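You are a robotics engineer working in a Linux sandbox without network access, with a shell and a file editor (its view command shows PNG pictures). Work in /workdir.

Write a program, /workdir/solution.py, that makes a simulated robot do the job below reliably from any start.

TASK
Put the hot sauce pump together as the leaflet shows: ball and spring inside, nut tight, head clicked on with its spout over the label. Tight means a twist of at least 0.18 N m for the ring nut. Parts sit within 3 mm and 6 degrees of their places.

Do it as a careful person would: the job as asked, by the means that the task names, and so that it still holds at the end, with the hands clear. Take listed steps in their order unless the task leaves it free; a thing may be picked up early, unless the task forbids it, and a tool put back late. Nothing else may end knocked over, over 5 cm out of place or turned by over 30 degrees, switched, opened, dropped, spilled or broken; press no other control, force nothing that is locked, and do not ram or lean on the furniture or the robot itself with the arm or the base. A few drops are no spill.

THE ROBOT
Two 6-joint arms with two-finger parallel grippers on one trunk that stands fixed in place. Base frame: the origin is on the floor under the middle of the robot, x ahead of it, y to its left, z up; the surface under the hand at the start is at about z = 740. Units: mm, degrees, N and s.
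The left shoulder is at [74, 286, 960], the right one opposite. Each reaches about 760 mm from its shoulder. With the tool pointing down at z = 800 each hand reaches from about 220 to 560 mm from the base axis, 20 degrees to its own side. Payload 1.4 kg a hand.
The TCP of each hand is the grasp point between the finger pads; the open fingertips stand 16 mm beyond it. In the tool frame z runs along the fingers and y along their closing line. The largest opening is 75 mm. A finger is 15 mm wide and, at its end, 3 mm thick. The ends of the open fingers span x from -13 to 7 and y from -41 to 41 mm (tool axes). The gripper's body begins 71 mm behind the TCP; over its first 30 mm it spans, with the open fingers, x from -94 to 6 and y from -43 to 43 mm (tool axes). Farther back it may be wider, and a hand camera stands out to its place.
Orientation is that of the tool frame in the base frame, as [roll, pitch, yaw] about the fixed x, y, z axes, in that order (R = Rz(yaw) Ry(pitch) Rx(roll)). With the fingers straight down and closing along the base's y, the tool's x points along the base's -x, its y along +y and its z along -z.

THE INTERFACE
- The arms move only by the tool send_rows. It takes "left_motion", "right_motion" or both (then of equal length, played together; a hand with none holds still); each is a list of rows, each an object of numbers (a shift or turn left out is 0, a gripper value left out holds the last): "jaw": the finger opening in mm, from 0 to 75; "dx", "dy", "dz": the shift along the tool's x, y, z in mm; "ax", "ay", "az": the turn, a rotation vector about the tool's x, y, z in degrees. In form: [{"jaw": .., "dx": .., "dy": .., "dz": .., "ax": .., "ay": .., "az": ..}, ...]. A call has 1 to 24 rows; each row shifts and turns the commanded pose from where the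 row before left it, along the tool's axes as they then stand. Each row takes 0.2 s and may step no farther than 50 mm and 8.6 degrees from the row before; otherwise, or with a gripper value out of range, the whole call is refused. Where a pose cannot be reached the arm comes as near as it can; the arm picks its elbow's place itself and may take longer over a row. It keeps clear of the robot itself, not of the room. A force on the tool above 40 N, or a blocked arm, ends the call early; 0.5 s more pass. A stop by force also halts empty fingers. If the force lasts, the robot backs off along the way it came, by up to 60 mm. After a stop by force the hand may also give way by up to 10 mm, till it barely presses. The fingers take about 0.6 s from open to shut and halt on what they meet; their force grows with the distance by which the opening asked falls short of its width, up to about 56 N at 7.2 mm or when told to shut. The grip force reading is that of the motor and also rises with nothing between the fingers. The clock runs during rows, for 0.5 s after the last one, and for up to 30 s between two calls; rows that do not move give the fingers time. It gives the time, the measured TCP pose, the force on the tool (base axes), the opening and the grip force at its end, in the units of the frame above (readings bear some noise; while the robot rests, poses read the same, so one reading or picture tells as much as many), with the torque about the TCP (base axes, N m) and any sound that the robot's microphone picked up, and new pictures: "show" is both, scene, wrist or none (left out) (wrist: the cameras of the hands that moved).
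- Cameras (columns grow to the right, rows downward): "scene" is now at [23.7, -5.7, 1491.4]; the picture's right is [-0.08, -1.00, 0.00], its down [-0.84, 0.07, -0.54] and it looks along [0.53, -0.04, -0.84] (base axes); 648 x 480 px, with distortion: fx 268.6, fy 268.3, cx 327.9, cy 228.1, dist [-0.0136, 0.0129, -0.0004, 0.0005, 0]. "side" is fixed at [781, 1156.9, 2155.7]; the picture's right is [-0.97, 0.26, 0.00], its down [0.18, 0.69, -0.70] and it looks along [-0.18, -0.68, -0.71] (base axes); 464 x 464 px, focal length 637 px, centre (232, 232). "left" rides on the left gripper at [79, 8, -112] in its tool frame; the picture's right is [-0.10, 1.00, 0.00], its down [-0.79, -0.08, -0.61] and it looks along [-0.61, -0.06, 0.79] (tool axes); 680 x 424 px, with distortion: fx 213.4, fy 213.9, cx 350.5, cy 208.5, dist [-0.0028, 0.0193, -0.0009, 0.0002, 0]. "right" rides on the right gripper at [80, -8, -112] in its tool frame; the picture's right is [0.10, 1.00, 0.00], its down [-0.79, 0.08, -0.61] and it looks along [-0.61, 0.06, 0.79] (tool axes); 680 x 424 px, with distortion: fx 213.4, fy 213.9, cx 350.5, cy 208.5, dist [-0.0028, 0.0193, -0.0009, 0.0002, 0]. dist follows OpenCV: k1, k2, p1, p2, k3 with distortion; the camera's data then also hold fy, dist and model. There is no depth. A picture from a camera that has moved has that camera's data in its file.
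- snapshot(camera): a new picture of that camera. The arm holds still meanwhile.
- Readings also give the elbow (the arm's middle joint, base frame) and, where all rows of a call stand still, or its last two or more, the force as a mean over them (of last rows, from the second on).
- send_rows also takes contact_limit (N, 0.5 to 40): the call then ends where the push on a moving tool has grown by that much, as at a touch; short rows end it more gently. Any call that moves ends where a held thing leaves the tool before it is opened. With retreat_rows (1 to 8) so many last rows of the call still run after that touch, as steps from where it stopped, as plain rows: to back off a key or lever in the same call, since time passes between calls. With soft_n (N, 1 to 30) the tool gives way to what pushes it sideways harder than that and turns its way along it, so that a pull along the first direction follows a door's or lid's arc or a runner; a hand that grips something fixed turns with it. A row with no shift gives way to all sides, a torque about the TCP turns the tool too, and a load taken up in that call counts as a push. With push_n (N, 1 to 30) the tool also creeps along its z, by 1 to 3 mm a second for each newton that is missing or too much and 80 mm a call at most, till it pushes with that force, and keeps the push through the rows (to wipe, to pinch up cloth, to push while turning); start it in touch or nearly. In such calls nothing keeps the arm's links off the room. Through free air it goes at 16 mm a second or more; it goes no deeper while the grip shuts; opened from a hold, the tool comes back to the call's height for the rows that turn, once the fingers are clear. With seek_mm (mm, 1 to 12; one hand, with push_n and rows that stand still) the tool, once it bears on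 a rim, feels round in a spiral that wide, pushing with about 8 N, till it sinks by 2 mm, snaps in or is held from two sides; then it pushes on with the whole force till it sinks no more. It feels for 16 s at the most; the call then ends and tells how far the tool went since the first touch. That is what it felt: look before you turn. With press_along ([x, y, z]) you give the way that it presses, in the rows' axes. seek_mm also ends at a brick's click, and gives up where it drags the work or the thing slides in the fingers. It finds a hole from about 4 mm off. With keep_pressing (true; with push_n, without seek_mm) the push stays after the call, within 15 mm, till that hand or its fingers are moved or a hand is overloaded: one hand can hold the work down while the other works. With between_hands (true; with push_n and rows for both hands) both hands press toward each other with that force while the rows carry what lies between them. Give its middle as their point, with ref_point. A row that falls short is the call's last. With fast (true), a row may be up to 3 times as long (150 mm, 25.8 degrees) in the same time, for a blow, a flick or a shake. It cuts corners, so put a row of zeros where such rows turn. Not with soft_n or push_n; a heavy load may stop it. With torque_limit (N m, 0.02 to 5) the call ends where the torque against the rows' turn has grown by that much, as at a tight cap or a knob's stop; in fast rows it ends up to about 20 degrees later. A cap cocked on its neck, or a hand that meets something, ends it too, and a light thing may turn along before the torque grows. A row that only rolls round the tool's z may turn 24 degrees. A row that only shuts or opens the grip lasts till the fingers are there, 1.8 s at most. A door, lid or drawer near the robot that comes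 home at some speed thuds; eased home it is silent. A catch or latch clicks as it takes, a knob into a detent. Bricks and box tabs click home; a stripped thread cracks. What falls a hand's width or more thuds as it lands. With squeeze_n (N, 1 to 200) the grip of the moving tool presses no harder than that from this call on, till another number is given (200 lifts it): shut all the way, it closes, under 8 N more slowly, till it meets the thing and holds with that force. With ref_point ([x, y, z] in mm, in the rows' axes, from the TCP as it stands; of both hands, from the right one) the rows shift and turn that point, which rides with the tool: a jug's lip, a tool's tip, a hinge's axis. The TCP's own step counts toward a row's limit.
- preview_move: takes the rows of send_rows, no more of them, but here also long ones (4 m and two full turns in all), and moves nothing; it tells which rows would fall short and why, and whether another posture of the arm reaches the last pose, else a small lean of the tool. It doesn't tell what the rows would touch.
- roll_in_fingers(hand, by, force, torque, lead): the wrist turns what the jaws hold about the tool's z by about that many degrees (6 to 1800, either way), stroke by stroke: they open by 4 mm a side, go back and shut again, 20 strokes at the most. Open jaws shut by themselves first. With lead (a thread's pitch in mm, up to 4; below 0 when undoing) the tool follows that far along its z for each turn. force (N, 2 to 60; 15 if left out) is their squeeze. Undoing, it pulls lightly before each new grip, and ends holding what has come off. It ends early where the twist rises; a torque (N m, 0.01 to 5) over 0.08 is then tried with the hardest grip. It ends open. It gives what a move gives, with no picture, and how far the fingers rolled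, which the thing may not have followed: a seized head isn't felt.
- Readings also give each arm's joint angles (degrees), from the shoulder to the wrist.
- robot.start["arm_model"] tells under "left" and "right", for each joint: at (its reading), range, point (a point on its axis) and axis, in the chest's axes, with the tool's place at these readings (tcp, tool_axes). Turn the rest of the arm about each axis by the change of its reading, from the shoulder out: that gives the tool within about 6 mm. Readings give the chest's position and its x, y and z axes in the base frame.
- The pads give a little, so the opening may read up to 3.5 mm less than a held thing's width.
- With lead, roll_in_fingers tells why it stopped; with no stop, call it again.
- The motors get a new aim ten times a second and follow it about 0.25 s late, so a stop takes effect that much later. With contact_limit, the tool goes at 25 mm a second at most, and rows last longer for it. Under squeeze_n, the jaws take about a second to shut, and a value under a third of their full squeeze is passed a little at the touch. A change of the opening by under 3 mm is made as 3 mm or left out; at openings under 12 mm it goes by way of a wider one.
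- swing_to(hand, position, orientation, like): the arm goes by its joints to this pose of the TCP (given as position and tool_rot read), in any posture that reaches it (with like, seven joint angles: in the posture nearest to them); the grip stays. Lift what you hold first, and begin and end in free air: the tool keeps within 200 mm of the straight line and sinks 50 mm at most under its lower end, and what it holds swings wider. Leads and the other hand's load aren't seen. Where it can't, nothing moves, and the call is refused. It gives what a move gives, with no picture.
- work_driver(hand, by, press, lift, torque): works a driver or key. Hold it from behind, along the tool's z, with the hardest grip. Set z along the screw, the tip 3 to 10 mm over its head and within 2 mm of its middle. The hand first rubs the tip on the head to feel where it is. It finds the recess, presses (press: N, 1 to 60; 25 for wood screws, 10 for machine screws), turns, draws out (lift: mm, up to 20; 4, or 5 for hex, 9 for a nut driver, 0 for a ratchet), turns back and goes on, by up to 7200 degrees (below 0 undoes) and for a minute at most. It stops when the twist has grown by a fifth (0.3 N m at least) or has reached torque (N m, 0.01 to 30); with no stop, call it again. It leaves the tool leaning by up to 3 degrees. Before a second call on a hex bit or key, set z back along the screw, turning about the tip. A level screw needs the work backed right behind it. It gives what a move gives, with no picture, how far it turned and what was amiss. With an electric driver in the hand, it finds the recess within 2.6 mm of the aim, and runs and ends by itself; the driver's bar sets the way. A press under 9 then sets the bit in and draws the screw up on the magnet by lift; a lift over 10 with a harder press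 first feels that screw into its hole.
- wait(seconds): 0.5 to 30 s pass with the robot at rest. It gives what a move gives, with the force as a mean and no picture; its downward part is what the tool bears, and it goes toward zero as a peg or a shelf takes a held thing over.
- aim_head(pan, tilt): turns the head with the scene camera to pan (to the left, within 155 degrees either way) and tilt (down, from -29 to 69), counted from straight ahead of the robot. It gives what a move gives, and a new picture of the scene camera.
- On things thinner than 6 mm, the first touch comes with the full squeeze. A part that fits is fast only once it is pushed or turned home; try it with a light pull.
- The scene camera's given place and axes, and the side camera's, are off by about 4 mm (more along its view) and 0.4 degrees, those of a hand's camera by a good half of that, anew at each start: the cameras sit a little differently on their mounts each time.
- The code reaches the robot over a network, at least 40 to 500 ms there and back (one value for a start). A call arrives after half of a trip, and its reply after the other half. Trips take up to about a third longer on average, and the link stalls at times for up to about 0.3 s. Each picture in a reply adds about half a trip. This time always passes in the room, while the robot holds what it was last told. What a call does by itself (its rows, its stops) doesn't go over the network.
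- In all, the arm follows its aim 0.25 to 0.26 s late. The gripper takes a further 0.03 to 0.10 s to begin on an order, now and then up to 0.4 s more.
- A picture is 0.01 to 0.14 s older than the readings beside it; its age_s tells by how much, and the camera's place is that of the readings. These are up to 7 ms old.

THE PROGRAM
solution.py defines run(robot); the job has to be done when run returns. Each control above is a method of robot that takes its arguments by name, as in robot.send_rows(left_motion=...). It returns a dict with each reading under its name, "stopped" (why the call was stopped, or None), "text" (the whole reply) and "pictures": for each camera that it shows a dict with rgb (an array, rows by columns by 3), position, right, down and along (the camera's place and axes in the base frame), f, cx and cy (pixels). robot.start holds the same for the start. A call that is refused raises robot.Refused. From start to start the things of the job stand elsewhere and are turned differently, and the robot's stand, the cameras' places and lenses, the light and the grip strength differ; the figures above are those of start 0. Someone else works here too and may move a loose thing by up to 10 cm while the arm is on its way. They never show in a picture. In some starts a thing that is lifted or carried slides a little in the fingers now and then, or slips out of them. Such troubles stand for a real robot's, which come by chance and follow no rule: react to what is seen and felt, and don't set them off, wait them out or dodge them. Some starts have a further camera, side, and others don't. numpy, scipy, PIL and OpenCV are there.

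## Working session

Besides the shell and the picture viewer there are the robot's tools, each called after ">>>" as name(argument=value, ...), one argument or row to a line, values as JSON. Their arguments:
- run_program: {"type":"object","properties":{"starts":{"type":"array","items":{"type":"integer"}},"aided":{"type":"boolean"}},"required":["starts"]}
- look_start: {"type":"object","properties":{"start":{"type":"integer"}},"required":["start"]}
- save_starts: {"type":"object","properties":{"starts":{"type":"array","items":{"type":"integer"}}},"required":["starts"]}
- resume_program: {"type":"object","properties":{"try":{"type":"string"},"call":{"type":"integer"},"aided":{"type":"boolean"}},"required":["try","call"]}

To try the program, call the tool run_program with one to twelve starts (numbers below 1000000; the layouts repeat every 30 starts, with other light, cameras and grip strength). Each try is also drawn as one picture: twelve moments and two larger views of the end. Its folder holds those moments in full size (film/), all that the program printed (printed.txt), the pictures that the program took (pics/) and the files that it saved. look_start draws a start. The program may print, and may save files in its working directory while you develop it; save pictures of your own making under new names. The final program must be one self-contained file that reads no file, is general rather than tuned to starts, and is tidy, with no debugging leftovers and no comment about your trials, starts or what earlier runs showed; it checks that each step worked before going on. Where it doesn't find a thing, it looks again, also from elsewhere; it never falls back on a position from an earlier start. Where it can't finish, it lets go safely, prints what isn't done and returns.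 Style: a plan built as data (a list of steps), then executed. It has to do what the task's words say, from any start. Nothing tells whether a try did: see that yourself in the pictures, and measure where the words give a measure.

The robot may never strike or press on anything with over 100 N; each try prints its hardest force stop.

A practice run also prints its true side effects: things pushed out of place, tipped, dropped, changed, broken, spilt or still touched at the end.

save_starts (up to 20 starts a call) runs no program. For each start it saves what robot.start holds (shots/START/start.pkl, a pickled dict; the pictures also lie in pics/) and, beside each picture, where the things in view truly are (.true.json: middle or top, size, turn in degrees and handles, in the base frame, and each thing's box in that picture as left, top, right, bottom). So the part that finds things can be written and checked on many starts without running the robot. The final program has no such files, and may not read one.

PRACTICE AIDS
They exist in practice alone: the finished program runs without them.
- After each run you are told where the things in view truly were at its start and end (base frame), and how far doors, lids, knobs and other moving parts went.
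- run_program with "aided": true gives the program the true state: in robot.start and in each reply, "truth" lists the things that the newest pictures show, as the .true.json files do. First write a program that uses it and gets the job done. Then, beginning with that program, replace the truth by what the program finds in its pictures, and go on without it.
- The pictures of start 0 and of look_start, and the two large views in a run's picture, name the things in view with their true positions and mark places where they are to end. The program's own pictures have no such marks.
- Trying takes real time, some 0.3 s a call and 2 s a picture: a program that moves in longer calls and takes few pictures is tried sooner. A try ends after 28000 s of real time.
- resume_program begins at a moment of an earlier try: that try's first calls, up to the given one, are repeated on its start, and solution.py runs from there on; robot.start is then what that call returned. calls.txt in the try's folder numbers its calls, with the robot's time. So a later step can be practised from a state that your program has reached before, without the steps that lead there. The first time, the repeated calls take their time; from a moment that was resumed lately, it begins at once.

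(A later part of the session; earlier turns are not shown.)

View /workdir/v/a.png

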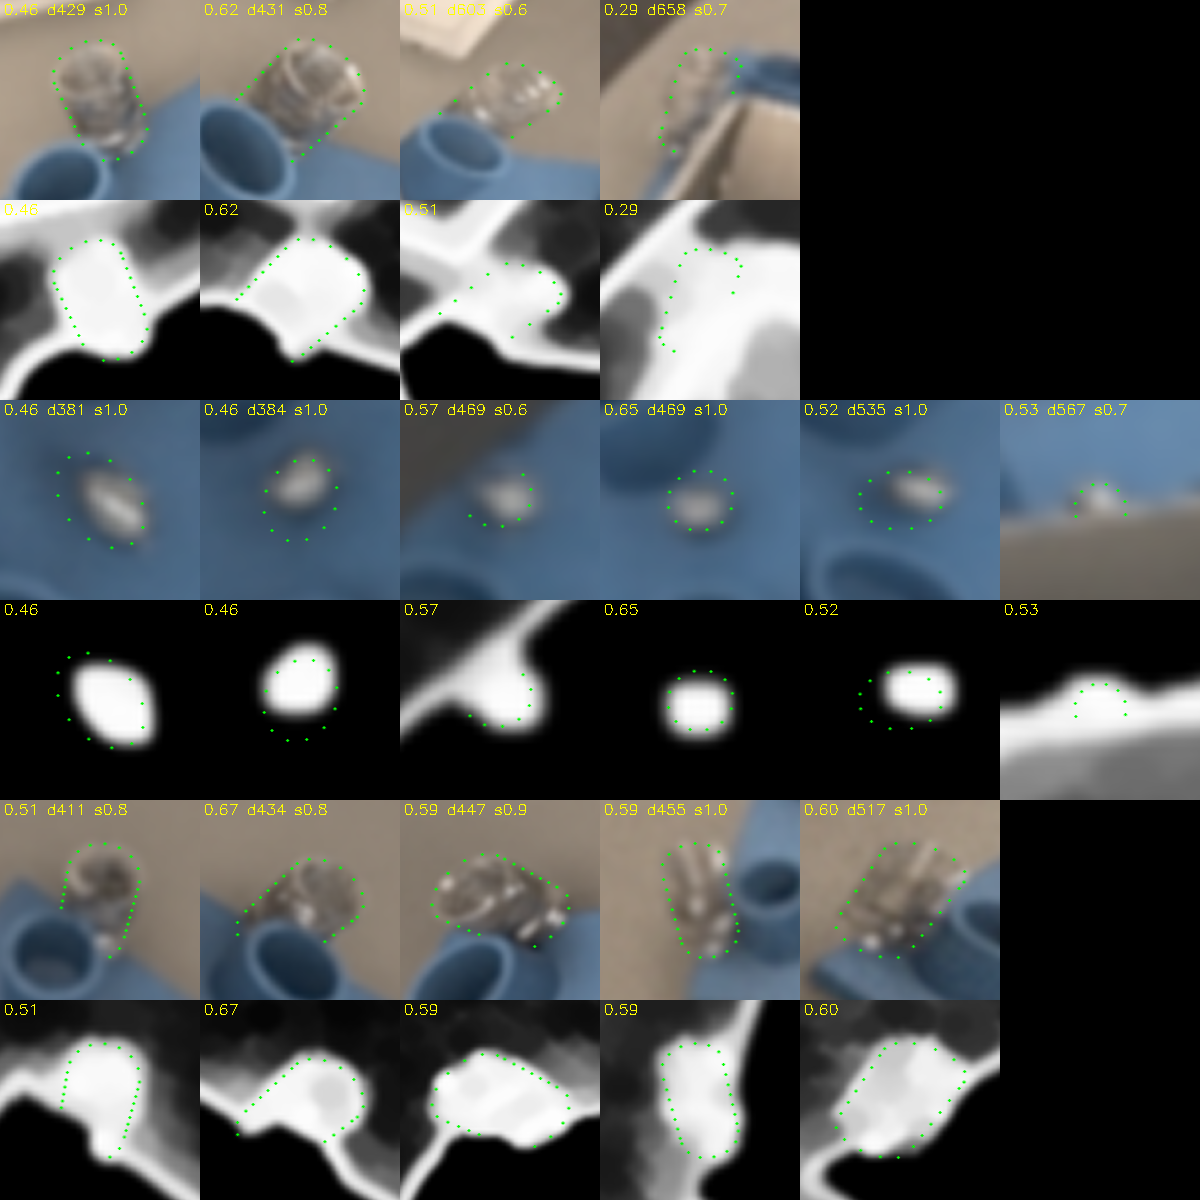

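```bash
cd /workdir && ls -la . src dev && wc -l src/*.py && cat build.sh && cat src/a_geometry.py src/b_solids.py src/c_kinematics.py
```

```text
.:
total 108
drwxr-xr-x  9 agent agent  4096 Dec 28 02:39 .
drwxr-xr-x 22 root  root   4096 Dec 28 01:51 ..
-rwxr-xr-x  1 agent agent   269 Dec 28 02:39 build.sh
drwxr-xr-x  2 agent agent  4096 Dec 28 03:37 dev
drwxr-xr-x  2 agent agent  4096 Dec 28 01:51 pics
drwxr-xr-x 32 agent agent  4096 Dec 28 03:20 runs
drwxr-xr-x 32 agent agent  4096 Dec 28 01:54 shots
-rw-r--r--  1 agent agent 63042 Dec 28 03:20 solution.py
drwxr-xr-x  2 agent agent  4096 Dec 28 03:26 src
drwxr-xr-x  3 agent agent  4096 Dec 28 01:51 start0
-rw-r--r--  1 agent agent  1007 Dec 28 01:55 tab.py
drwxr-xr-x  2 agent agent  4096 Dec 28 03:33 v

dev:
total 224
drwxr-xr-x 2 agent agent  4096 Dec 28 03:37 .
drwxr-xr-x 9 agent agent  4096 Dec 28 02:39 ..
-rw-r--r-- 1 agent agent  1223 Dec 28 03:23 base.py
-rw-r--r-- 1 agent agent   637 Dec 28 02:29 bl.py
-rw-r--r-- 1 agent agent  5361 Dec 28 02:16 cal0.py
-rw-r--r-- 1 agent agent    11 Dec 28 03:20 cfg.py
-rw-r--r-- 1 agent agent   846 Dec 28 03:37 cr.py
-rw-r--r-- 1 agent agent   749 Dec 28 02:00 crops.py
-rw-r--r-- 1 agent agent  1901 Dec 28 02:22 dims.py
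-rw-r--r-- 1 agent agent  2628 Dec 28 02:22 dims2.py
-rw-r--r-- 1 agent agent 83306 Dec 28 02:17 err.pkl
-rw-r--r-- 1 agent agent  1161 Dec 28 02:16 errfit.py
-rw-r--r-- 1 agent agent   144 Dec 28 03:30 fall.sh
-rw-r--r-- 1 agent agent  2173 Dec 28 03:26 fd.py
-rw-r--r-- 1 agent agent  3592 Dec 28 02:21 fingers.py
-rw-r--r-- 1 agent agent  3964 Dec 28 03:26 hook.py
-rw-r--r-- 1 agent agent  1967 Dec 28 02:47 jar1.py
-rw-r--r-- 1 agent agent  1694 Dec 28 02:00 kinfit.py
-rw-r--r-- 1 agent agent   285 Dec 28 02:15 lib.py
-rw-r--r-- 1 agent agent  3443 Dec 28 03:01 m1.py
-rw-r--r-- 1 agent agent  1339 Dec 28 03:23 meas.py
-rw-r--r-- 1 agent agent  1303 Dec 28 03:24 meas2.py
-rw-r--r-- 1 agent agent   745 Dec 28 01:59 mos.py
-rw-r--r-- 1 agent agent   667 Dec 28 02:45 ov.py
-rw-r--r-- 1 agent agent  1123 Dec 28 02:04 plot.py
-rw-r--r-- 1 agent agent   172 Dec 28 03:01 r.py
-rw-r--r-- 1 agent agent  1157 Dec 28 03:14 s1.py
-rw-r--r-- 1 agent agent  1483 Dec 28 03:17 s2.py
-rw-r--r-- 1 agent agent   701 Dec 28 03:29 sl.py
-rw-r--r-- 1 agent agent   705 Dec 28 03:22 spr.py
-rw-r--r-- 1 agent agent   881 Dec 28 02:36 stiff.py
-rw-r--r-- 1 agent agent  2778 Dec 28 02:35 t1.py
-rw-r--r-- 1 agent agent   880 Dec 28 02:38 tp.py
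-rw-r--r-- 1 agent agent  4260 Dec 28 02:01 x0.py

src:
total 96
drwxr-xr-x 2 agent agent  4096 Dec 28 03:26 .
drwxr-xr-x 9 agent agent  4096 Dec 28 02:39 ..
-rw-r--r-- 1 agent agent  2214 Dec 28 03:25 a_geometry.py
-rw-r--r-- 1 agent agent  8996 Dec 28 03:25 b_solids.py
-rw-r--r-- 1 agent agent  6236 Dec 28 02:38 c_kinematics.py
-rw-r--r-- 1 agent agent  3712 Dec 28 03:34 d_parts.py
-rw-r--r-- 1 agent agent 10175 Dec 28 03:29 e_view.py
-rw-r--r-- 1 agent agent  7595 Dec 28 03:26 f_world.py
-rw-r--r-- 1 agent agent  6136 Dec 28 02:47 g_rig.py
-rw-r--r-- 1 agent agent  6767 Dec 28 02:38 h_plan.py
-rw-r--r-- 1 agent agent  2457 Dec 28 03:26 i_eyes.py
-rw-r--r-- 1 agent agent 10147 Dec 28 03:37 j_find.py
-rw-r--r-- 1 agent agent  6288 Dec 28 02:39 k_skills.py
   91 src/a_geometry.py
  221 src/b_solids.py
  131 src/c_kinematics.py
   60 src/d_parts.py
  191 src/e_view.py
  164 src/f_world.py
  128 src/g_rig.py
  141 src/h_plan.py
   55 src/i_eyes.py
  198 src/j_find.py
  146 src/k_skills.py
 1526 total
#!/bin/bash
# build.sh [dev files...]
cd /workdir; cat src/*.py "$@" > solution.py; python - <<'P'
s=open('/workdir/solution.py').read().rstrip('\n')+'\n'; open('/workdir/solution.py','w').write(s); compile(s,'solution.py','exec'); print(len(s.splitlines()),'lines')
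P
import copy
import math
from dataclasses import dataclass
from functools import cached_property

import cv2
import numpy as np
from scipy import ndimage
from scipy.spatial.transform import Rotation

# --------------------------------------------------------------------------- geometry (mm, degrees)

X, Y, Z = np.eye(3)
TABLE = 740.0


def norm(v):
    return float(np.linalg.norm(v))


def unit(v):
    v = np.asarray(v, float)
    return v / (np.linalg.norm(v, axis=-1, keepdims=True) + 1e-12)


def turn(vector):
    """Rotation matrix of a rotation vector."""
    return cv2.Rodrigues(np.radians(np.asarray(vector, float)))[0]


def turn_of(matrix):
    """Rotation vector of a rotation matrix."""
    return Rotation.from_matrix(matrix[:3, :3]).as_rotvec(degrees=True)


def frame(position=(0, 0, 0), axes=np.eye(3)):
    pose = np.eye(4)
    pose[:3, :3], pose[:3, 3] = axes, position
    return pose


def inverse(pose):
    return frame(-pose[:3, :3].T @ pose[:3, 3], pose[:3, :3].T)


def carry(pose, points):
    return np.asarray(points, float) @ pose[:3, :3].T + pose[:3, 3]


def moved(pose, shift):
    return frame(pose[:3, 3] + shift, pose[:3, :3])


def nudged(pose, step):
    """The pose shifted by step[:3] and turned about its own origin by step[3:], in the outer axes."""
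    return frame(pose[:3, 3] + step[:3], turn(step[3:]) @ pose[:3, :3])


def gap(pose, origin):
    """The step that nudges origin to pose."""
    return np.r_[pose[:3, 3] - origin[:3, 3], turn_of(pose[:3, :3] @ origin[:3, :3].T)]


def swing_onto(a, b):
    """The shortest rotation that takes direction a to direction b."""
    axis = np.cross(a, b)
    if norm(axis) < 1e-9:
        axis = np.cross(a, X if abs(unit(a)[0]) < 0.9 else Y)
    return turn(unit(axis) * angle_between(a, b))


def angle_between(a, b):
    return math.degrees(math.atan2(norm(np.cross(a, b)), np.dot(a, b)))


def bearing(v):
    return math.degrees(math.atan2(v[1], v[0]))


def toward(degrees):
    return np.array([math.cos(math.radians(degrees)), math.sin(math.radians(degrees)), 0.0])


def wrap(degrees, period=360.0):
    return (degrees + period / 2) % period - period / 2


def flat(v):
    return np.array([v[0], v[1], 0.0])


# --------------------------------------------------------------------------- solids and their edges
# edges(eye) gives points, tangents, outward directions and whether each point lies on the outline
# (1: unless the thing itself lies behind it, 2: always);
# depth(eye, ends) gives how far each sight line from the eye to an end runs through the solid;
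# distance(points) gives how far each point lies outside it.


def span_between(origin, step, low, high):
    step = np.where(np.abs(step) < 1e-9, 1e-9, step)
    a, b = (low - origin) / step, (high - origin) / step
    return np.minimum(a, b), np.maximum(a, b)


def span_within(origin, step, radius):
    a = np.einsum("ij,ij->i", step, step) + 1e-12
    b = step @ origin
    root = np.sqrt(np.maximum(b * b - a * (origin @ origin - radius ** 2), 0))
    return (-b - root) / a, (-b + root) / a


def overlap(*spans):
    low, high = 0.0, 1.0
    for a, b in spans:
        low, high = np.maximum(low, a), np.minimum(high, b)
    return np.maximum(high - low, 0)


def outside_of(*excesses):
    return np.sqrt(sum(np.maximum(e, 0) ** 2 for e in excesses)) + np.minimum(np.max(excesses, axis=0), 0)


def spokes(count):
    a = (np.arange(count) + 0.5) * 2 * math.pi / count
    return np.c_[np.cos(a), np.sin(a), np.zeros(count)]


def segment(a, b, outward, outline, pitch):
    count = max(2, int(norm(b - a) / pitch))
    share = (np.arange(count)[:, None] + 0.5) / count
    return a + share * (b - a), np.tile(unit(b - a), (count, 1)), np.tile(outward, (count, 1)), np.full(count, int(outline))


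@dataclass
class Round:
    """A cylinder along z, with a bore if that is given."""
    radius: float
    low: float
    high: float
    bore: float = 0.0
    rims: str = "low high"
    at: np.ndarray = None

    def edges(self, eye, pitch):
        found = []
        for name, z, up in (("low", self.low, -1), ("high", self.high, 1)):
            for radius, side in ((self.radius, 1), (self.bore, -1)):
                if radius and name in self.rims:
                    out = spokes(max(12, int(2 * math.pi * radius / pitch)))
                    points = radius * out + z * Z
                    wall_seen = side * np.einsum("ij,ij->i", out, eye - points) > 0
                    face_seen = up * (eye[2] - z) > 0
                    outward = side * out if face_seen else np.tile(up * Z, (len(out), 1))
                    keep = wall_seen | face_seen
                    found.append((points[keep], np.cross(Z, out)[keep], outward[keep], (wall_seen != face_seen)[keep] + 0))
        away = norm(eye[:2])
        if away > self.radius:
            for side in (-1, 1):
                out = toward(bearing(eye) + side * math.degrees(math.acos(self.radius / away)))
                found.append(segment(self.radius * out + self.low * Z, self.radius * out + self.high * Z, out, True, pitch))
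        return found

    def depth(self, eye, ends):
        step = ends - eye
        spans = [span_between(eye[2], step[:, 2], self.low, self.high), span_within(eye[:2], step[:, :2], self.radius)]
        inside = overlap(*spans)
        if self.bore:
            inside = inside - overlap(*spans, span_within(eye[:2], step[:, :2], self.bore))
        return inside * np.linalg.norm(step, axis=1)

    def distance(self, points):
        x, y, z = np.moveaxis(points, -1, 0)
        return outside_of(np.hypot(x, y) - self.radius, np.maximum(self.low - z, z - self.high))


@dataclass
class Block:
    """A box about the z axis."""
    half_x: float
    half_y: float
    low: float
    high: float
    creases: bool = True
    at: np.ndarray = None

    def edges(self, eye, pitch):
        low, high = np.array([-self.half_x, -self.half_y, self.low]), np.array([self.half_x, self.half_y, self.high])
        seen, found = (eye < low, eye > high), []
        for along, i, j in ((0, 1, 2), (1, 0, 2), (2, 0, 1)):
            for m, n in ((0, 0), (0, 1), (1, 0), (1, 1)):
                if seen[m][i] + 0 + seen[n][j] in ((1, 2) if self.creases else (1,)):
                    a, outward = low.copy(), np.zeros(3)
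                    a[i], a[j] = (low, high)[m][i], (low, high)[n][j]
                    b = a.copy()
                    b[along] = high[along]
                    outward[i if seen[n][j] else j] = 2 * (m if seen[n][j] else n) - 1
                    found.append(segment(a, b, outward, seen[m][i] != seen[n][j], 1.5 * pitch))
        return found

    def spans(self, eye, step, inset=0.0):
        halves = (self.half_x - inset, self.half_y - inset)
        return [span_between(eye[2], step[:, 2], self.low, self.high)] + [
            span_between(eye[i], step[:, i], -half, half) for i, half in enumerate(halves)]

    def depth(self, eye, ends):
        return overlap(*self.spans(eye, ends - eye)) * np.linalg.norm(ends - eye, axis=1)

    def across(self, points):
        return outside_of(np.abs(points[..., 0]) - self.half_x, np.abs(points[..., 1]) - self.half_y)

    def distance(self, points):
        return outside_of(self.across(points), np.maximum(self.low - points[..., 2], points[..., 2] - self.high))


@dataclass
class Pot(Block):
    """An open box with rounded corners, whose rim shows as a bright line."""
    wall: float = 3.0
    corner: float = 4.5

    def edges(self, eye, pitch):
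        half, found = np.array([self.half_x, self.half_y, 0.0]), []
        for out, along in ((X, Y), (-X, Y), (Y, X), (-Y, X)):
            run = (half - self.corner - 2) * along
            for inset, z, outward, on_rim in ((0, self.high, out, True), (self.wall, self.high, -out, True),
                                              (self.wall, self.low + 4.5, -out, False), (0.3, self.low + 0.7, out - Z, False)):
                middle = (half - inset) * out + z * Z
                found.append(segment(middle - run, middle + run, outward, 2 * on_rim, 1.5 * pitch))
        for signs in ((1, 1, 0), (1, -1, 0), (-1, 1, 0), (-1, -1, 0)):
            middle = (half - self.corner) * signs
            sides = Round(self.corner, self.low + 4, self.high - 4, rims="").edges(eye - middle, 1.5 * pitch)
            found += [(p + middle, t, o, 0 * outline) for p, t, o, outline in sides if (o[0] * signs >= 0).all()]
        return found

    def depth(self, eye, ends):
        step, cut = ends - eye, self.half_x + self.half_y - self.corner
        spans = self.spans(eye, step) + [span_between(eye @ d, step @ d, -cut, cut) for d in (X + Y, X - Y)]
        return (overlap(*spans) - overlap(*spans, *self.spans(eye, step, self.wall))) * np.linalg.norm(step, axis=1)

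    def across(self, points):
        return np.abs(super().across(points) + self.wall / 2) - self.wall / 2


@dataclass
class Sphere:
    radius: float
    at: np.ndarray = None

    def edges(self, eye, pitch):
        sine = self.radius / norm(eye)
        ring = spokes(max(12, int(2 * math.pi * self.radius / pitch))) @ swing_onto(Z, eye).T
        out = sine * unit(eye) + math.sqrt(max(1 - sine ** 2, 0)) * ring
        return [(self.radius * out, np.cross(unit(eye), ring), out, np.full(len(out), 1))]

    def depth(self, eye, ends):
        step = ends - eye
        return overlap(span_within(eye, step, self.radius)) * np.linalg.norm(step, axis=1)

    def distance(self, points):
        return np.linalg.norm(points, axis=-1) - self.radius


@dataclass
class Wires:
    """Bare edges that hide nothing: each a start, an end and an outward direction."""
    lines: list
    at: np.ndarray = None

    def edges(self, eye, pitch):
        return [segment(a, b, outward, True, pitch) for a, b, outward in self.lines]

    def depth(self, eye, ends):
        return np.zeros(len(ends))


PLAIN, DARK, BRIGHT, RED, BLUE = (0, 0, 0), (-1, -1, -1), (1, 1, 1), (1, -0.7, -0.7), (-1, 0, 0.8)
WIRY = None


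@dataclass
class Shape:
    """The solids of one thing. Its tint is the way its colour differs from what is usually behind it;
    a wiry thing stands out only by its texture."""
    solids: list
    tint: tuple = PLAIN

    def edges(self, eye, pitch):
        found = []
        for solid in self.solids:
            if solid.at is None:
                found += solid.edges(eye, pitch)
            else:
                axes = solid.at[:3, :3].T
                found += [(carry(solid.at, p), t @ axes, o @ axes, outline)
                          for p, t, o, outline in solid.edges(carry(inverse(solid.at), eye), pitch)]
        return [np.concatenate(column) for column in zip(*found)]

    def depth(self, eye, ends):
        total = np.zeros(len(ends))
        for solid in self.solids:
            if solid.at is None:
                total += solid.depth(eye, ends)
            else:
                back = inverse(solid.at)
                total += solid.depth(carry(back, eye), carry(back, ends))
        return total

    def distance(self, points):
        return np.min([solid.distance(points if solid.at is None else carry(inverse(solid.at), points))
                       for solid in self.solids], axis=0)


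# --------------------------------------------------------------------------- the arms' build

HANDS = ("left", "right")
MIRROR = {"left": -1, "right": 1}
SHOULDER = {"left": np.array([60.0, 300.0, 959.6]), "right": np.array([60.0, -300.0, 959.6])}
JOINT_LOW = np.array([-148.0, -88.0, 2.0, -88.0, 2.0, -118.0])
JOINT_HIGH = np.array([173.0, 118.0, 175.0, 88.0, 178.0, 118.0])
JOINT_ZERO = np.array([0.0, 0.0, 0.0, 0.0, 90.0, 0.0])
JOINT_AXIS = (2, 1, 1, 1, 0, 2)
LINK = np.array([(0, 0, 0), (20.5, 0, 0), (0, 0, 264), (-60, 0, 244.9), (0, 0, 74), (0, 0, 166)], float)
TCP_OFFSET = np.array([44.0, 0.0, 0.0])
FINGER_TIP = 16.0
FINGER_BACK = 6.0
# A finger's sections in the tool frame: z, its thickness, and x of its slanted edge.
FINGER = np.array([(16, 3.0, -2.0), (13, 3.6, -5.2), (6, 4.9, -11.9), (-4, 6.5, -19.6), (-15, 9.2, -26.4),
                   (-30, 15.8, -36.4), (-45, 22.0, -47.5), (-71, 32.0, -94.0)])


def about(axis, degrees):
    """Rotation matrices about x, y or z (0, 1, 2), for any array of angles."""
    a = np.radians(degrees)
    i, j = (axis + 1) % 3, (axis + 2) % 3
    m = np.zeros(np.shape(a) + (3, 3))
    m[..., axis, axis] = 1
    m[..., i, i] = m[..., j, j] = np.cos(a)
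    m[..., j, i], m[..., i, j] = np.sin(a), -np.sin(a)
    return m


def frames(positions, axes):
    poses = np.zeros(np.broadcast_shapes(np.shape(positions)[:-1], np.shape(axes)[:-2]) + (4, 4))
    poses[..., :3, :3], poses[..., :3, 3], poses[..., 3, 3] = axes, positions, 1
    return poses


def joint_sign(hand, index):
    return 1 if JOINT_AXIS[index] == 1 else MIRROR[hand]


def joint_frames(hand, joints):
    """Place and axes of each joint, for any array of postures."""
    joints = np.asarray(joints, float)
    place, axes, found = SHOULDER[hand], np.eye(3), []
    for i, axis in enumerate(JOINT_AXIS):
        place = place + axes @ LINK[i]
        axes = axes @ about(axis, joint_sign(hand, i) * (joints[..., i] - JOINT_ZERO[i]))
        found.append((place, axes))
    return found


def tool_pose(hand, joints):
    place, axes = joint_frames(hand, joints)[-1]
    return frames(place + axes @ TCP_OFFSET, axes)


def posture_for(hand, poses):
    """Joint angles for any array of tool poses; not-a-number where a pose is out of reach."""
    axes = poses[..., :3, :3]
    wrist = poses[..., :3, 3] - axes @ (TCP_OFFSET + LINK[5]) - SHOULDER[hand]
    heading = np.degrees(np.arctan2(wrist[..., 1], wrist[..., 0]))
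    axes = about(2, -heading) @ axes
    side = -np.degrees(np.arcsin(np.clip(axes[..., 1, 2], -1, 1)))
    pitch = np.arctan2(axes[..., 0, 2], axes[..., 2, 2]) % (2 * math.pi)
    rest = about(0, -side) @ about(1, -np.degrees(pitch)) @ axes
    roll = np.degrees(np.arctan2(rest[..., 1, 0], rest[..., 0, 0]))
    out = np.hypot(wrist[..., 0], wrist[..., 1]) - LINK[1, 0] - LINK[4, 2] * np.sin(pitch)
    up = wrist[..., 2] - LINK[4, 2] * np.cos(pitch)
    upper, fore = norm(LINK[2]), norm(LINK[3])
    cosine = (out ** 2 + up ** 2 - upper ** 2 - fore ** 2) / (2 * upper * fore)
    bend = np.arccos(np.where(np.abs(cosine) <= 1, cosine, np.nan))
    shoulder = np.degrees(np.arctan2(out, up) - np.arctan2(fore * np.sin(bend), upper + fore * np.cos(bend)))
    elbow = np.degrees(bend + math.atan2(-LINK[3, 0], LINK[3, 2]))
    m = MIRROR[hand]
    return np.stack([m * heading, shoulder, elbow, np.degrees(pitch) - shoulder - elbow, 90 + m * side, m * roll], -1)


def room_in_joints(joints):
    """Degrees to the nearest joint stop or to a straight elbow; far below zero when out of reach."""
    room = np.minimum(joints - JOINT_LOW, JOINT_HIGH - joints).min(-1)
    return np.nan_to_num(np.minimum(room, (joints[..., 2] - 22.0) / 2), nan=-90.0)


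def pointing(heading, tilt):
    """Tool axes with the fingers down, leaning by tilt toward the heading, and the camera behind them."""
    return about(2, heading) @ about(1, -np.asarray(tilt, float)) @ np.diag([-1.0, 1.0, -1.0])


def finger_outline(opening):
    """The fingers' edges as the hand's own camera sees them."""
    lines = []
    for side in (-1, 1):
        back = [np.array([FINGER_BACK, side * (opening / 2 + thick), z]) for z, thick, _ in FINGER[1:-1]]
        slant = [np.array([x, side * opening / 2, z]) for z, _, x in FINGER[1:-1]]
        lines += [(a, b, side * Y) for a, b in zip(back, back[1:])]
        lines += [(a, b, -side * Y) for a, b in zip(slant, slant[1:])]
    return Shape([Wires(lines)], DARK)


def gripper_hulls(opening):
    """Corner points of convex pieces that cover the gripper, in the tool frame."""
    hulls = [np.array([(x, y, z) for x in (-94, 8) for y in (-50, 50) for z in (-68, -100)], float)]
    for side in (-1, 1):
        rings = [[(FINGER_BACK, side * opening / 2, z), (FINGER_BACK, side * (opening / 2 + thick), z),
                  (x, side * opening / 2, z)] for z, thick, x in FINGER]
        hulls += [np.array(a + b) for a, b in zip(rings, rings[1:])]
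    return hulls


def hand_spheres(opening):
    """Centres and radii of spheres that cover the fingers, the gripper's body and the camera, in the tool frame."""
    spheres = []
    for z in (14, 9, 3, -4, -12, -21, -31, -43, -57):
        thick, slant = (np.interp(-z, -FINGER[:, 0], FINGER[:, i]) for i in (1, 2))
        r = thick / 2
        for x in np.linspace(FINGER_BACK - r, slant + r, 2 if z > 0 else 3):
            spheres += [(x, side * (opening / 2 + r), z, r - min(z, 0) / 15) for side in (-1, 1)]
    spheres += [(x, y, -86, 22) for x in (-78, -44, -10) for y in (-40, 0, 40)]
    spheres += [(-44, 0, -120, 45), (-44, 0, -166, 48), (20, 0, -128, 22), (52, 0, -128, 20)]
    spheres += [(87, y, -118, 20) for y in (-14, 14)]
    return np.array(spheres, float)


def arm_spheres(hand, joints, spheres):
    """Centres, for any array of postures, and radii of the given tool-frame spheres and of those along the arm."""
    chain = joint_frames(hand, joints)
    place, axes = chain[-1]
    on_tool = place[..., None, :] + (spheres[:, :3] + TCP_OFFSET) @ np.swapaxes(axes, -1, -2)
    on_links = [chain[3][0] + share * (chain[2][0] - chain[3][0]) for share in (0, 0.25, 0.5, 0.75, 1)]
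    return np.concatenate([on_tool, np.stack(on_links, -2)], -2), np.r_[spheres[:, 3], np.full(len(on_links), 55.0)]
```

```bash
cd /workdir && cat src/d_parts.py src/e_view.py
```

```text
# --------------------------------------------------------------------------- the things of the job
# Each thing's frame has its origin at the middle of its foot and z up along its axis.


@dataclass
class Kind:
    shape: Shape
    height: float
    radius: float
    cue: str                    # what makes it stand out from the table
    levels: tuple               # the heights at which that cue is looked for
    symmetry: float = 0.0       # the turn about z that maps it onto itself; 0: any
    grip_height: float = 0.0    # where on its axis the pads take it
    grip_depth: float = 0.0     # how far behind the fingertips that point lies
    grip_floor: float = 1.0     # the fingertips stay above this
    grip_width: float = 0.0
    squeeze: float = 30.0
    lying: tuple = None         # on its side: how high its foot's middle lies, and the angle of its axis to the vertical
    plate: float = 0.0          # the height of a flat top on which other things may stand


def tube(start, end, radius):
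    start, end = np.array(start, float), np.array(end, float)
    return Round(radius, 0, norm(end - start), rims="", at=frame(start, swing_onto(Z, end - start)))


def socket(x, y, radius, top):
    return Round(radius, 14, top, radius - 3, rims="high", at=frame((x, y, 0)))


JAR, LID, BARREL, BALL, SPRING, PLUNGER, NUT, COLLAR, HEAD, BOARD, LEAFLET = (
    "jar", "lid", "barrel", "ball", "spring", "plunger", "nut", "collar", "head", "board", "leaflet")
KINDS = {
    LID: Kind(Shape([Block(56, 76, 8, 12, creases=False), Round(21, 12, 30, 17.1)], DARK), 30, 94, "dark", (11,), 180,
              grip_height=22, grip_depth=7, grip_floor=13.5, grip_width=42, squeeze=45, plate=12),
    BOARD: Kind(Shape([Block(80, 65, 0, 14), socket(-45, 35.5, 15, 44), socket(45, 35.5, 17, 26),
                       socket(-45, -35.5, 16.5, 26)], BLUE), 44, 103, "blue", (13,), 360, plate=14),
    JAR: Kind(Shape([Pot(55, 75, 0, 113)], BRIGHT), 113, 93, "texture", (112,), 180, grip_width=3, squeeze=200),
    LEAFLET: Kind(Shape([Block(210, 25, 0, 306, at=frame(axes=turn(-30 * X)) @ frame(25 * Y)),
                         Block(225, 120, 0, 5, at=frame(115 * Y))]), 265, 290, "white", (8,), 360),
    NUT: Kind(Shape([Round(25, 0, 20.6, 7.9)], DARK), 21, 25, "dark", (18,),
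              grip_height=11, grip_depth=7, grip_floor=2, grip_width=50),
    HEAD: Kind(Shape([Round(16, 0, 16.6, rims="low"), Round(19, 16.6, 27.3), tube((0, -18, 20.5), (0, -88, 20.5), 5.8),
                      tube((0, -97, 14), (0, -97, 3), 5.0)], RED), 29, 103, "red", (21,), 360,
               grip_height=22, grip_depth=8, grip_width=38, squeeze=200),
    COLLAR: Kind(Shape([Round(12, 0, 14, 8.3)], RED), 14, 12, "red", (9,),
                 grip_height=7, grip_depth=5.5, grip_floor=0, grip_width=24),
    BARREL: Kind(Shape([Round(11.8, 0, 25, rims="low"), Round(16.2, 25, 101.5, 14.2, rims="low"),
                        Round(19.8, 101.5, 104, 14.2)]), 104, 20, "texture", (102.5, 102.5, 10),
                 grip_height=102.7, grip_depth=8, grip_width=39.6, lying=(14.9, 87.3)),
    PLUNGER: Kind(Shape([Round(13, 0, 15), Round(6.9, 15, 81, rims="high")]), 81, 13, "texture", (10, 45, 76),
                  grip_height=66, grip_depth=10, grip_width=13.8, lying=(13.3, 94.5)),
    SPRING: Kind(Shape([Round(11.5, 0, 40)], WIRY), 40, 11.5, "texture", (8, 32),
                 grip_height=31, grip_depth=9, grip_width=23, lying=(11.5, 90)),
    BALL: Kind(Shape([Sphere(7, frame((0, 0, 7)))]), 14, 7, "texture", (7,),
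               grip_height=7, grip_depth=4.5, grip_floor=-1, grip_width=14, squeeze=20),
}
LABEL = np.array([(x, -75, z) for x in np.linspace(-36, 36, 9) for z in (55, 62, 71, 78)], float)


# --------------------------------------------------------------------------- fitting shapes to pictures

EDGE_NOISE = 0.45       # px
OUTLINE_BIAS = 0.25     # px by which blur may swell or shrink a whole outline


def sampled(image, pixels):
    """The image's values at any array of pixel places."""
    places = np.asarray(pixels, np.float32).reshape(-1, 2)
    rows = np.zeros((len(places) // 512 + 1, 512, 2), np.float32)
    rows.reshape(-1, 2)[:len(places)] = places
    values = cv2.remap(image, rows, None, cv2.INTER_LINEAR).reshape((-1,) + image.shape[2:])
    return values[:len(places)].reshape(np.shape(pixels)[:-1] + image.shape[2:])


def step_up(value, threshold, softness):
    return np.clip(0.5 + (value - threshold) / (2 * softness), 0, 1)


class View:
    """One picture of a hand's camera. Points are given in the camera's frame."""

    def __init__(self, picture):
        self.focal = np.array([picture["f"], picture.get("fy", picture["f"])], float)
        self.centre = np.array([picture["cx"], picture["cy"]], float)
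        self.lens = np.array(picture.get("dist", np.zeros(5)), float)
        self.colour = cv2.GaussianBlur(picture["rgb"].astype(np.float32), (0, 0), 0.7)
        self.slope = np.dstack([cv2.Sobel(self.colour, -1, *order, ksize=1) / 2 for order in ((1, 0), (0, 1))])
        self.busy = np.sqrt(2 * (self.slope ** 2).mean(2))
        self.knee = max(2.2, 2.5 * float(np.median(self.busy)))
        self.free = np.ones(self.busy.shape, np.uint8)

    @cached_property
    def texture(self):
        """Near 1 in and between edges that lie close together, near 0 on smooth or wholly blue surfaces."""
        not_blue = cv2.dilate(step_up(self.colour[..., 0] / (self.colour[..., 2] + 1), 0.78, 0.08), np.ones((3, 3)))
        edgy = not_blue * self.busy ** 2 / (self.busy ** 2 + (1.2 * self.knee) ** 2)
        closed = cv2.morphologyEx(edgy, cv2.MORPH_CLOSE, cv2.getStructuringElement(cv2.MORPH_ELLIPSE, (7, 7)))
        return cv2.GaussianBlur(closed, (0, 0), 0.8)

    def pixels(self, points):
        p = points[..., :2] / np.maximum(points[..., 2:], 1.0)
        x, y = p[..., :1], p[..., 1:]
        k1, k2, p1, p2, k3 = self.lens
        r = np.minimum(x * x + y * y, 5.0)
        skew = np.concatenate([2 * p1 * x * y + p2 * (r + 2 * x * x), p1 * (r + 2 * y * y) + 2 * p2 * x * y], -1)
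        return (p * (1 + r * (k1 + r * (k2 + r * k3))) + skew) * self.focal + self.centre

    def cover(self, hulls):
        """Leave out the parts of the picture that show these convex pieces."""
        for hull in hulls:
            cv2.fillConvexPoly(self.free, cv2.convexHull(np.round(self.pixels(hull)).astype(np.int32)), 0)
        self.free = cv2.erode(self.free, np.ones((5, 5), np.uint8))

    def shows(self, points):
        pixels = np.round(self.pixels(points)).astype(int)
        inside = (points[..., 2] > 20) & (pixels >= 4).all(-1) & (pixels < np.array(self.free.shape[::-1]) - 4).all(-1)
        inside &= np.linalg.norm(points[..., :2], axis=-1) < 2 * points[..., 2]
        pixels[~inside] = 0
        return inside & (self.free[pixels[..., 1], pixels[..., 0]] > 0)

    def strength(self, pixels, normals, outline, tint):
        """How much of an edge lies across each normal, at each of the places given for it (edge, place, 2)."""
        if tint is WIRY:
            inner, outer = (sampled(self.texture, pixels + beyond * normals) for beyond in (0.3, 2.3))
            return 8 * self.knee * np.maximum(inner - outer, 0)
        dx, dy = sampled(self.slope[..., :3], pixels), sampled(self.slope[..., 3:], pixels)
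        nx, ny = normals[..., :1], normals[..., 1:]
        across, along = dx * nx + dy * ny, dy * nx - dx * ny
        value = np.sqrt((across ** 2).mean(-1)) - 0.7 * np.sqrt((along ** 2).mean(-1))
        return np.where(outline & (across @ np.array(tint, np.float32) > 0), 0, np.maximum(value, 0))


@dataclass
class Edges:
    """A shape's edge points that a view should show."""
    points: np.ndarray
    pixels: np.ndarray
    normals: np.ndarray
    outline: np.ndarray
    share: float


def edges_in(view, shape, pose, blockers=(), spacing=2.5):
    eye = inverse(pose)[:3, 3]
    points, tangents, outward, outline = shape.edges(eye, max(1.0, spacing * norm(eye) / view.focal[0]))
    facing = shape.depth(eye, points + 0.15 * outward + 0.3 * unit(eye - points)) < 0.05
    points, tangents, outward, outline = points[facing], tangents[facing], outward[facing], outline[facing]
    outline = outline > (shape.depth(eye, eye + 3 * (points + 0.7 * outward - eye)) > 0.05)
    if shape.tint is WIRY:
        points, tangents, outward, outline = points[outline], tangents[outline], outward[outline], outline[outline]
    ahead = carry(pose, points)
    seen = view.shows(ahead)
    for other, back in blockers:
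        if seen.any():
            seen[seen] = other.depth(back[:3, 3], carry(back, ahead[seen])) < 0.8
    pixels = view.pixels(ahead[seen])
    normals = unit(view.pixels(carry(pose, points[seen] + 0.1 * tangents[seen])) - pixels)[:, ::-1] * (-1, 1)
    side = ((view.pixels(carry(pose, points[seen] + 0.1 * outward[seen])) - pixels) * normals).sum(1)
    return Edges(points[seen], pixels, normals * np.sign(side)[:, None], outline[seen], seen.sum() / max(len(seen), 1))


def nearest_edges(view, edges, tint, reach):
    """For each edge point the offset along its normal to the likeliest edge in the picture, and its weight."""
    offsets = np.arange(-math.ceil(2.5 * reach) - 1, math.ceil(2.5 * reach) + 2.0)
    places = edges.pixels[:, None] + offsets[:, None] * edges.normals[:, None]
    value = view.strength(places, edges.normals[:, None], edges.outline[:, None], tint)
    inner = value[:, 1:-1]
    weight = ((inner >= value[:, :-2]) & (inner > value[:, 2:])) * inner ** 2 / (inner ** 2 + view.knee ** 2)
    i, j = np.arange(len(value)), (weight * np.exp(-0.5 * (offsets[1:-1] / reach) ** 2)).argmax(1)
    a, b, c = value[i, j], value[i, j + 1], value[i, j + 2]
    return offsets[j + 1] + np.clip(0.5 * (a - c) / np.minimum(a - 2 * b + c, -1e-6), -0.5, 0.5), weight[i, j]


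def pixel_rates(view, edges, pose):
    """How far each edge point moves along its normal as the pose is nudged."""
    ahead = carry(pose, edges.points)
    lateral = edges.normals * view.focal / ahead[:, 2:]
    rates = np.c_[lateral, -(lateral * ahead[:, :2]).sum(1) / ahead[:, 2]]
    return np.c_[rates, np.radians(np.cross(ahead - pose[:3, 3], rates))]


@dataclass
class Fit:
    """A shape fitted to a view. For a step s from the expected pose, its misfit is s.weight.s - 2 pull.s."""
    pose: np.ndarray
    score: float = 0.0
    weight: np.ndarray = None
    pull: np.ndarray = None
    edges: Edges = None


def fit_from(view, shape, pose, expected, spread, blockers, reaches):
    prior = np.zeros((7, 7))
    prior[:6, :6], prior[6, 6] = np.linalg.inv(spread), OUTLINE_BIAS ** -2
    bias = 0.0
    for reach in reaches:
        edges = edges_in(view, shape, pose, blockers)
        if len(edges.points) < 6:
            return Fit(pose)
        offsets, strength = nearest_edges(view, edges, shape.tint, reach)
        rates, step = np.c_[pixel_rates(view, edges, pose), edges.outline], np.r_[np.zeros(6), bias]
        so_far = np.r_[gap(pose, expected), 0.0]
        for _ in range(3):
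            weights = strength / (1 + ((rates @ step - offsets) / (0.6 * reach)) ** 2) / EDGE_NOISE ** 2
            weight, pull = rates.T @ (rates * weights[:, None]), rates.T @ (weights * offsets)
            step = np.linalg.solve(weight + prior, pull - prior @ so_far)
        pose, bias = nudged(pose, step[:6]), step[6]
    score = float(np.mean(strength * np.exp(-0.5 * ((rates @ step - offsets) / 0.6) ** 2)))
    pull = pull + weight @ so_far
    through_bias = weight[:6, 6] / (weight[6, 6] + prior[6, 6])
    return Fit(pose, score, weight[:6, :6] - np.outer(through_bias, weight[6, :6]), pull[:6] - through_bias * pull[6], edges)


def likely_shifts(view, shape, pose, spread, blockers):
    """The likeliest nudges of the pose, within its spread, that slide the shape's image onto edges."""
    edges = edges_in(view, shape, pose, blockers, 4.0)
    if len(edges.points) < 5:
        return []
    middle = carry(pose, edges.points).mean(0)
    rates = pixel_rates(view, Edges(np.tile(edges.points.mean(0), (2, 1)), None, np.eye(2), None, 1), pose)
    scatter = rates @ spread @ rates.T + 0.3 * np.eye(2)
    reach = np.minimum(3.2 * np.sqrt(np.diag(scatter)), 45.0)
    if reach.max() < 3.5:
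        return [np.zeros(6)]
    stride = 1.0 if reach.max() < 15 or middle[2] > 12 * np.ptp(edges.points, axis=0).max() else 1.5
    grid = np.stack(np.meshgrid(*[stride * np.arange(-int(r / stride), int(r / stride) + 1) for r in reach]), -1)
    pick = slice(None, None, len(edges.points) // 90 + 1)
    value = view.strength(edges.pixels[pick, None, None] + grid, edges.normals[pick, None, None],
                          edges.outline[pick, None, None], shape.tint)
    value = cv2.GaussianBlur((value / (value + 1.5 * view.knee)).mean(0), (0, 0), 0.9)
    value *= np.exp(-0.02 * np.einsum("...i,ij,...j", grid, np.linalg.inv(scatter), grid))
    peaks = np.argwhere(value == ndimage.maximum_filter(value, 5))
    peaks = sorted(map(tuple, peaks), key=lambda p: -value[p])[:3]
    return [spread @ rates.T @ np.linalg.solve(scatter, grid[p]) for p in peaks if value[p] >= 0.6 * value[peaks[0]]]


def fit_shape(view, shape, expected, spread, blockers=()):
    """The best fit of a shape whose pose is expected with this covariance."""
    edges = edges_in(view, shape, expected, blockers, 6.0)
    if len(edges.points) < 4:
        return Fit(expected)
    rates = pixel_rates(view, edges, expected)
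    doubt = math.sqrt(np.einsum("ij,jk,ik->i", rates, spread, rates).max())
    widest = min(doubt, 0.08 * np.ptp(edges.pixels, axis=0).max())
    reaches = [r for r in (6, 4, 3, 2) if r < 1.5 * widest] + [1.4, 1, 1]
    fits = [fit_from(view, shape, nudged(expected, step), expected, spread, blockers, reaches)
            for step in likely_shifts(view, shape, expected, spread, blockers)]
    return max(fits + [Fit(expected)], key=lambda fit: fit.score)
```

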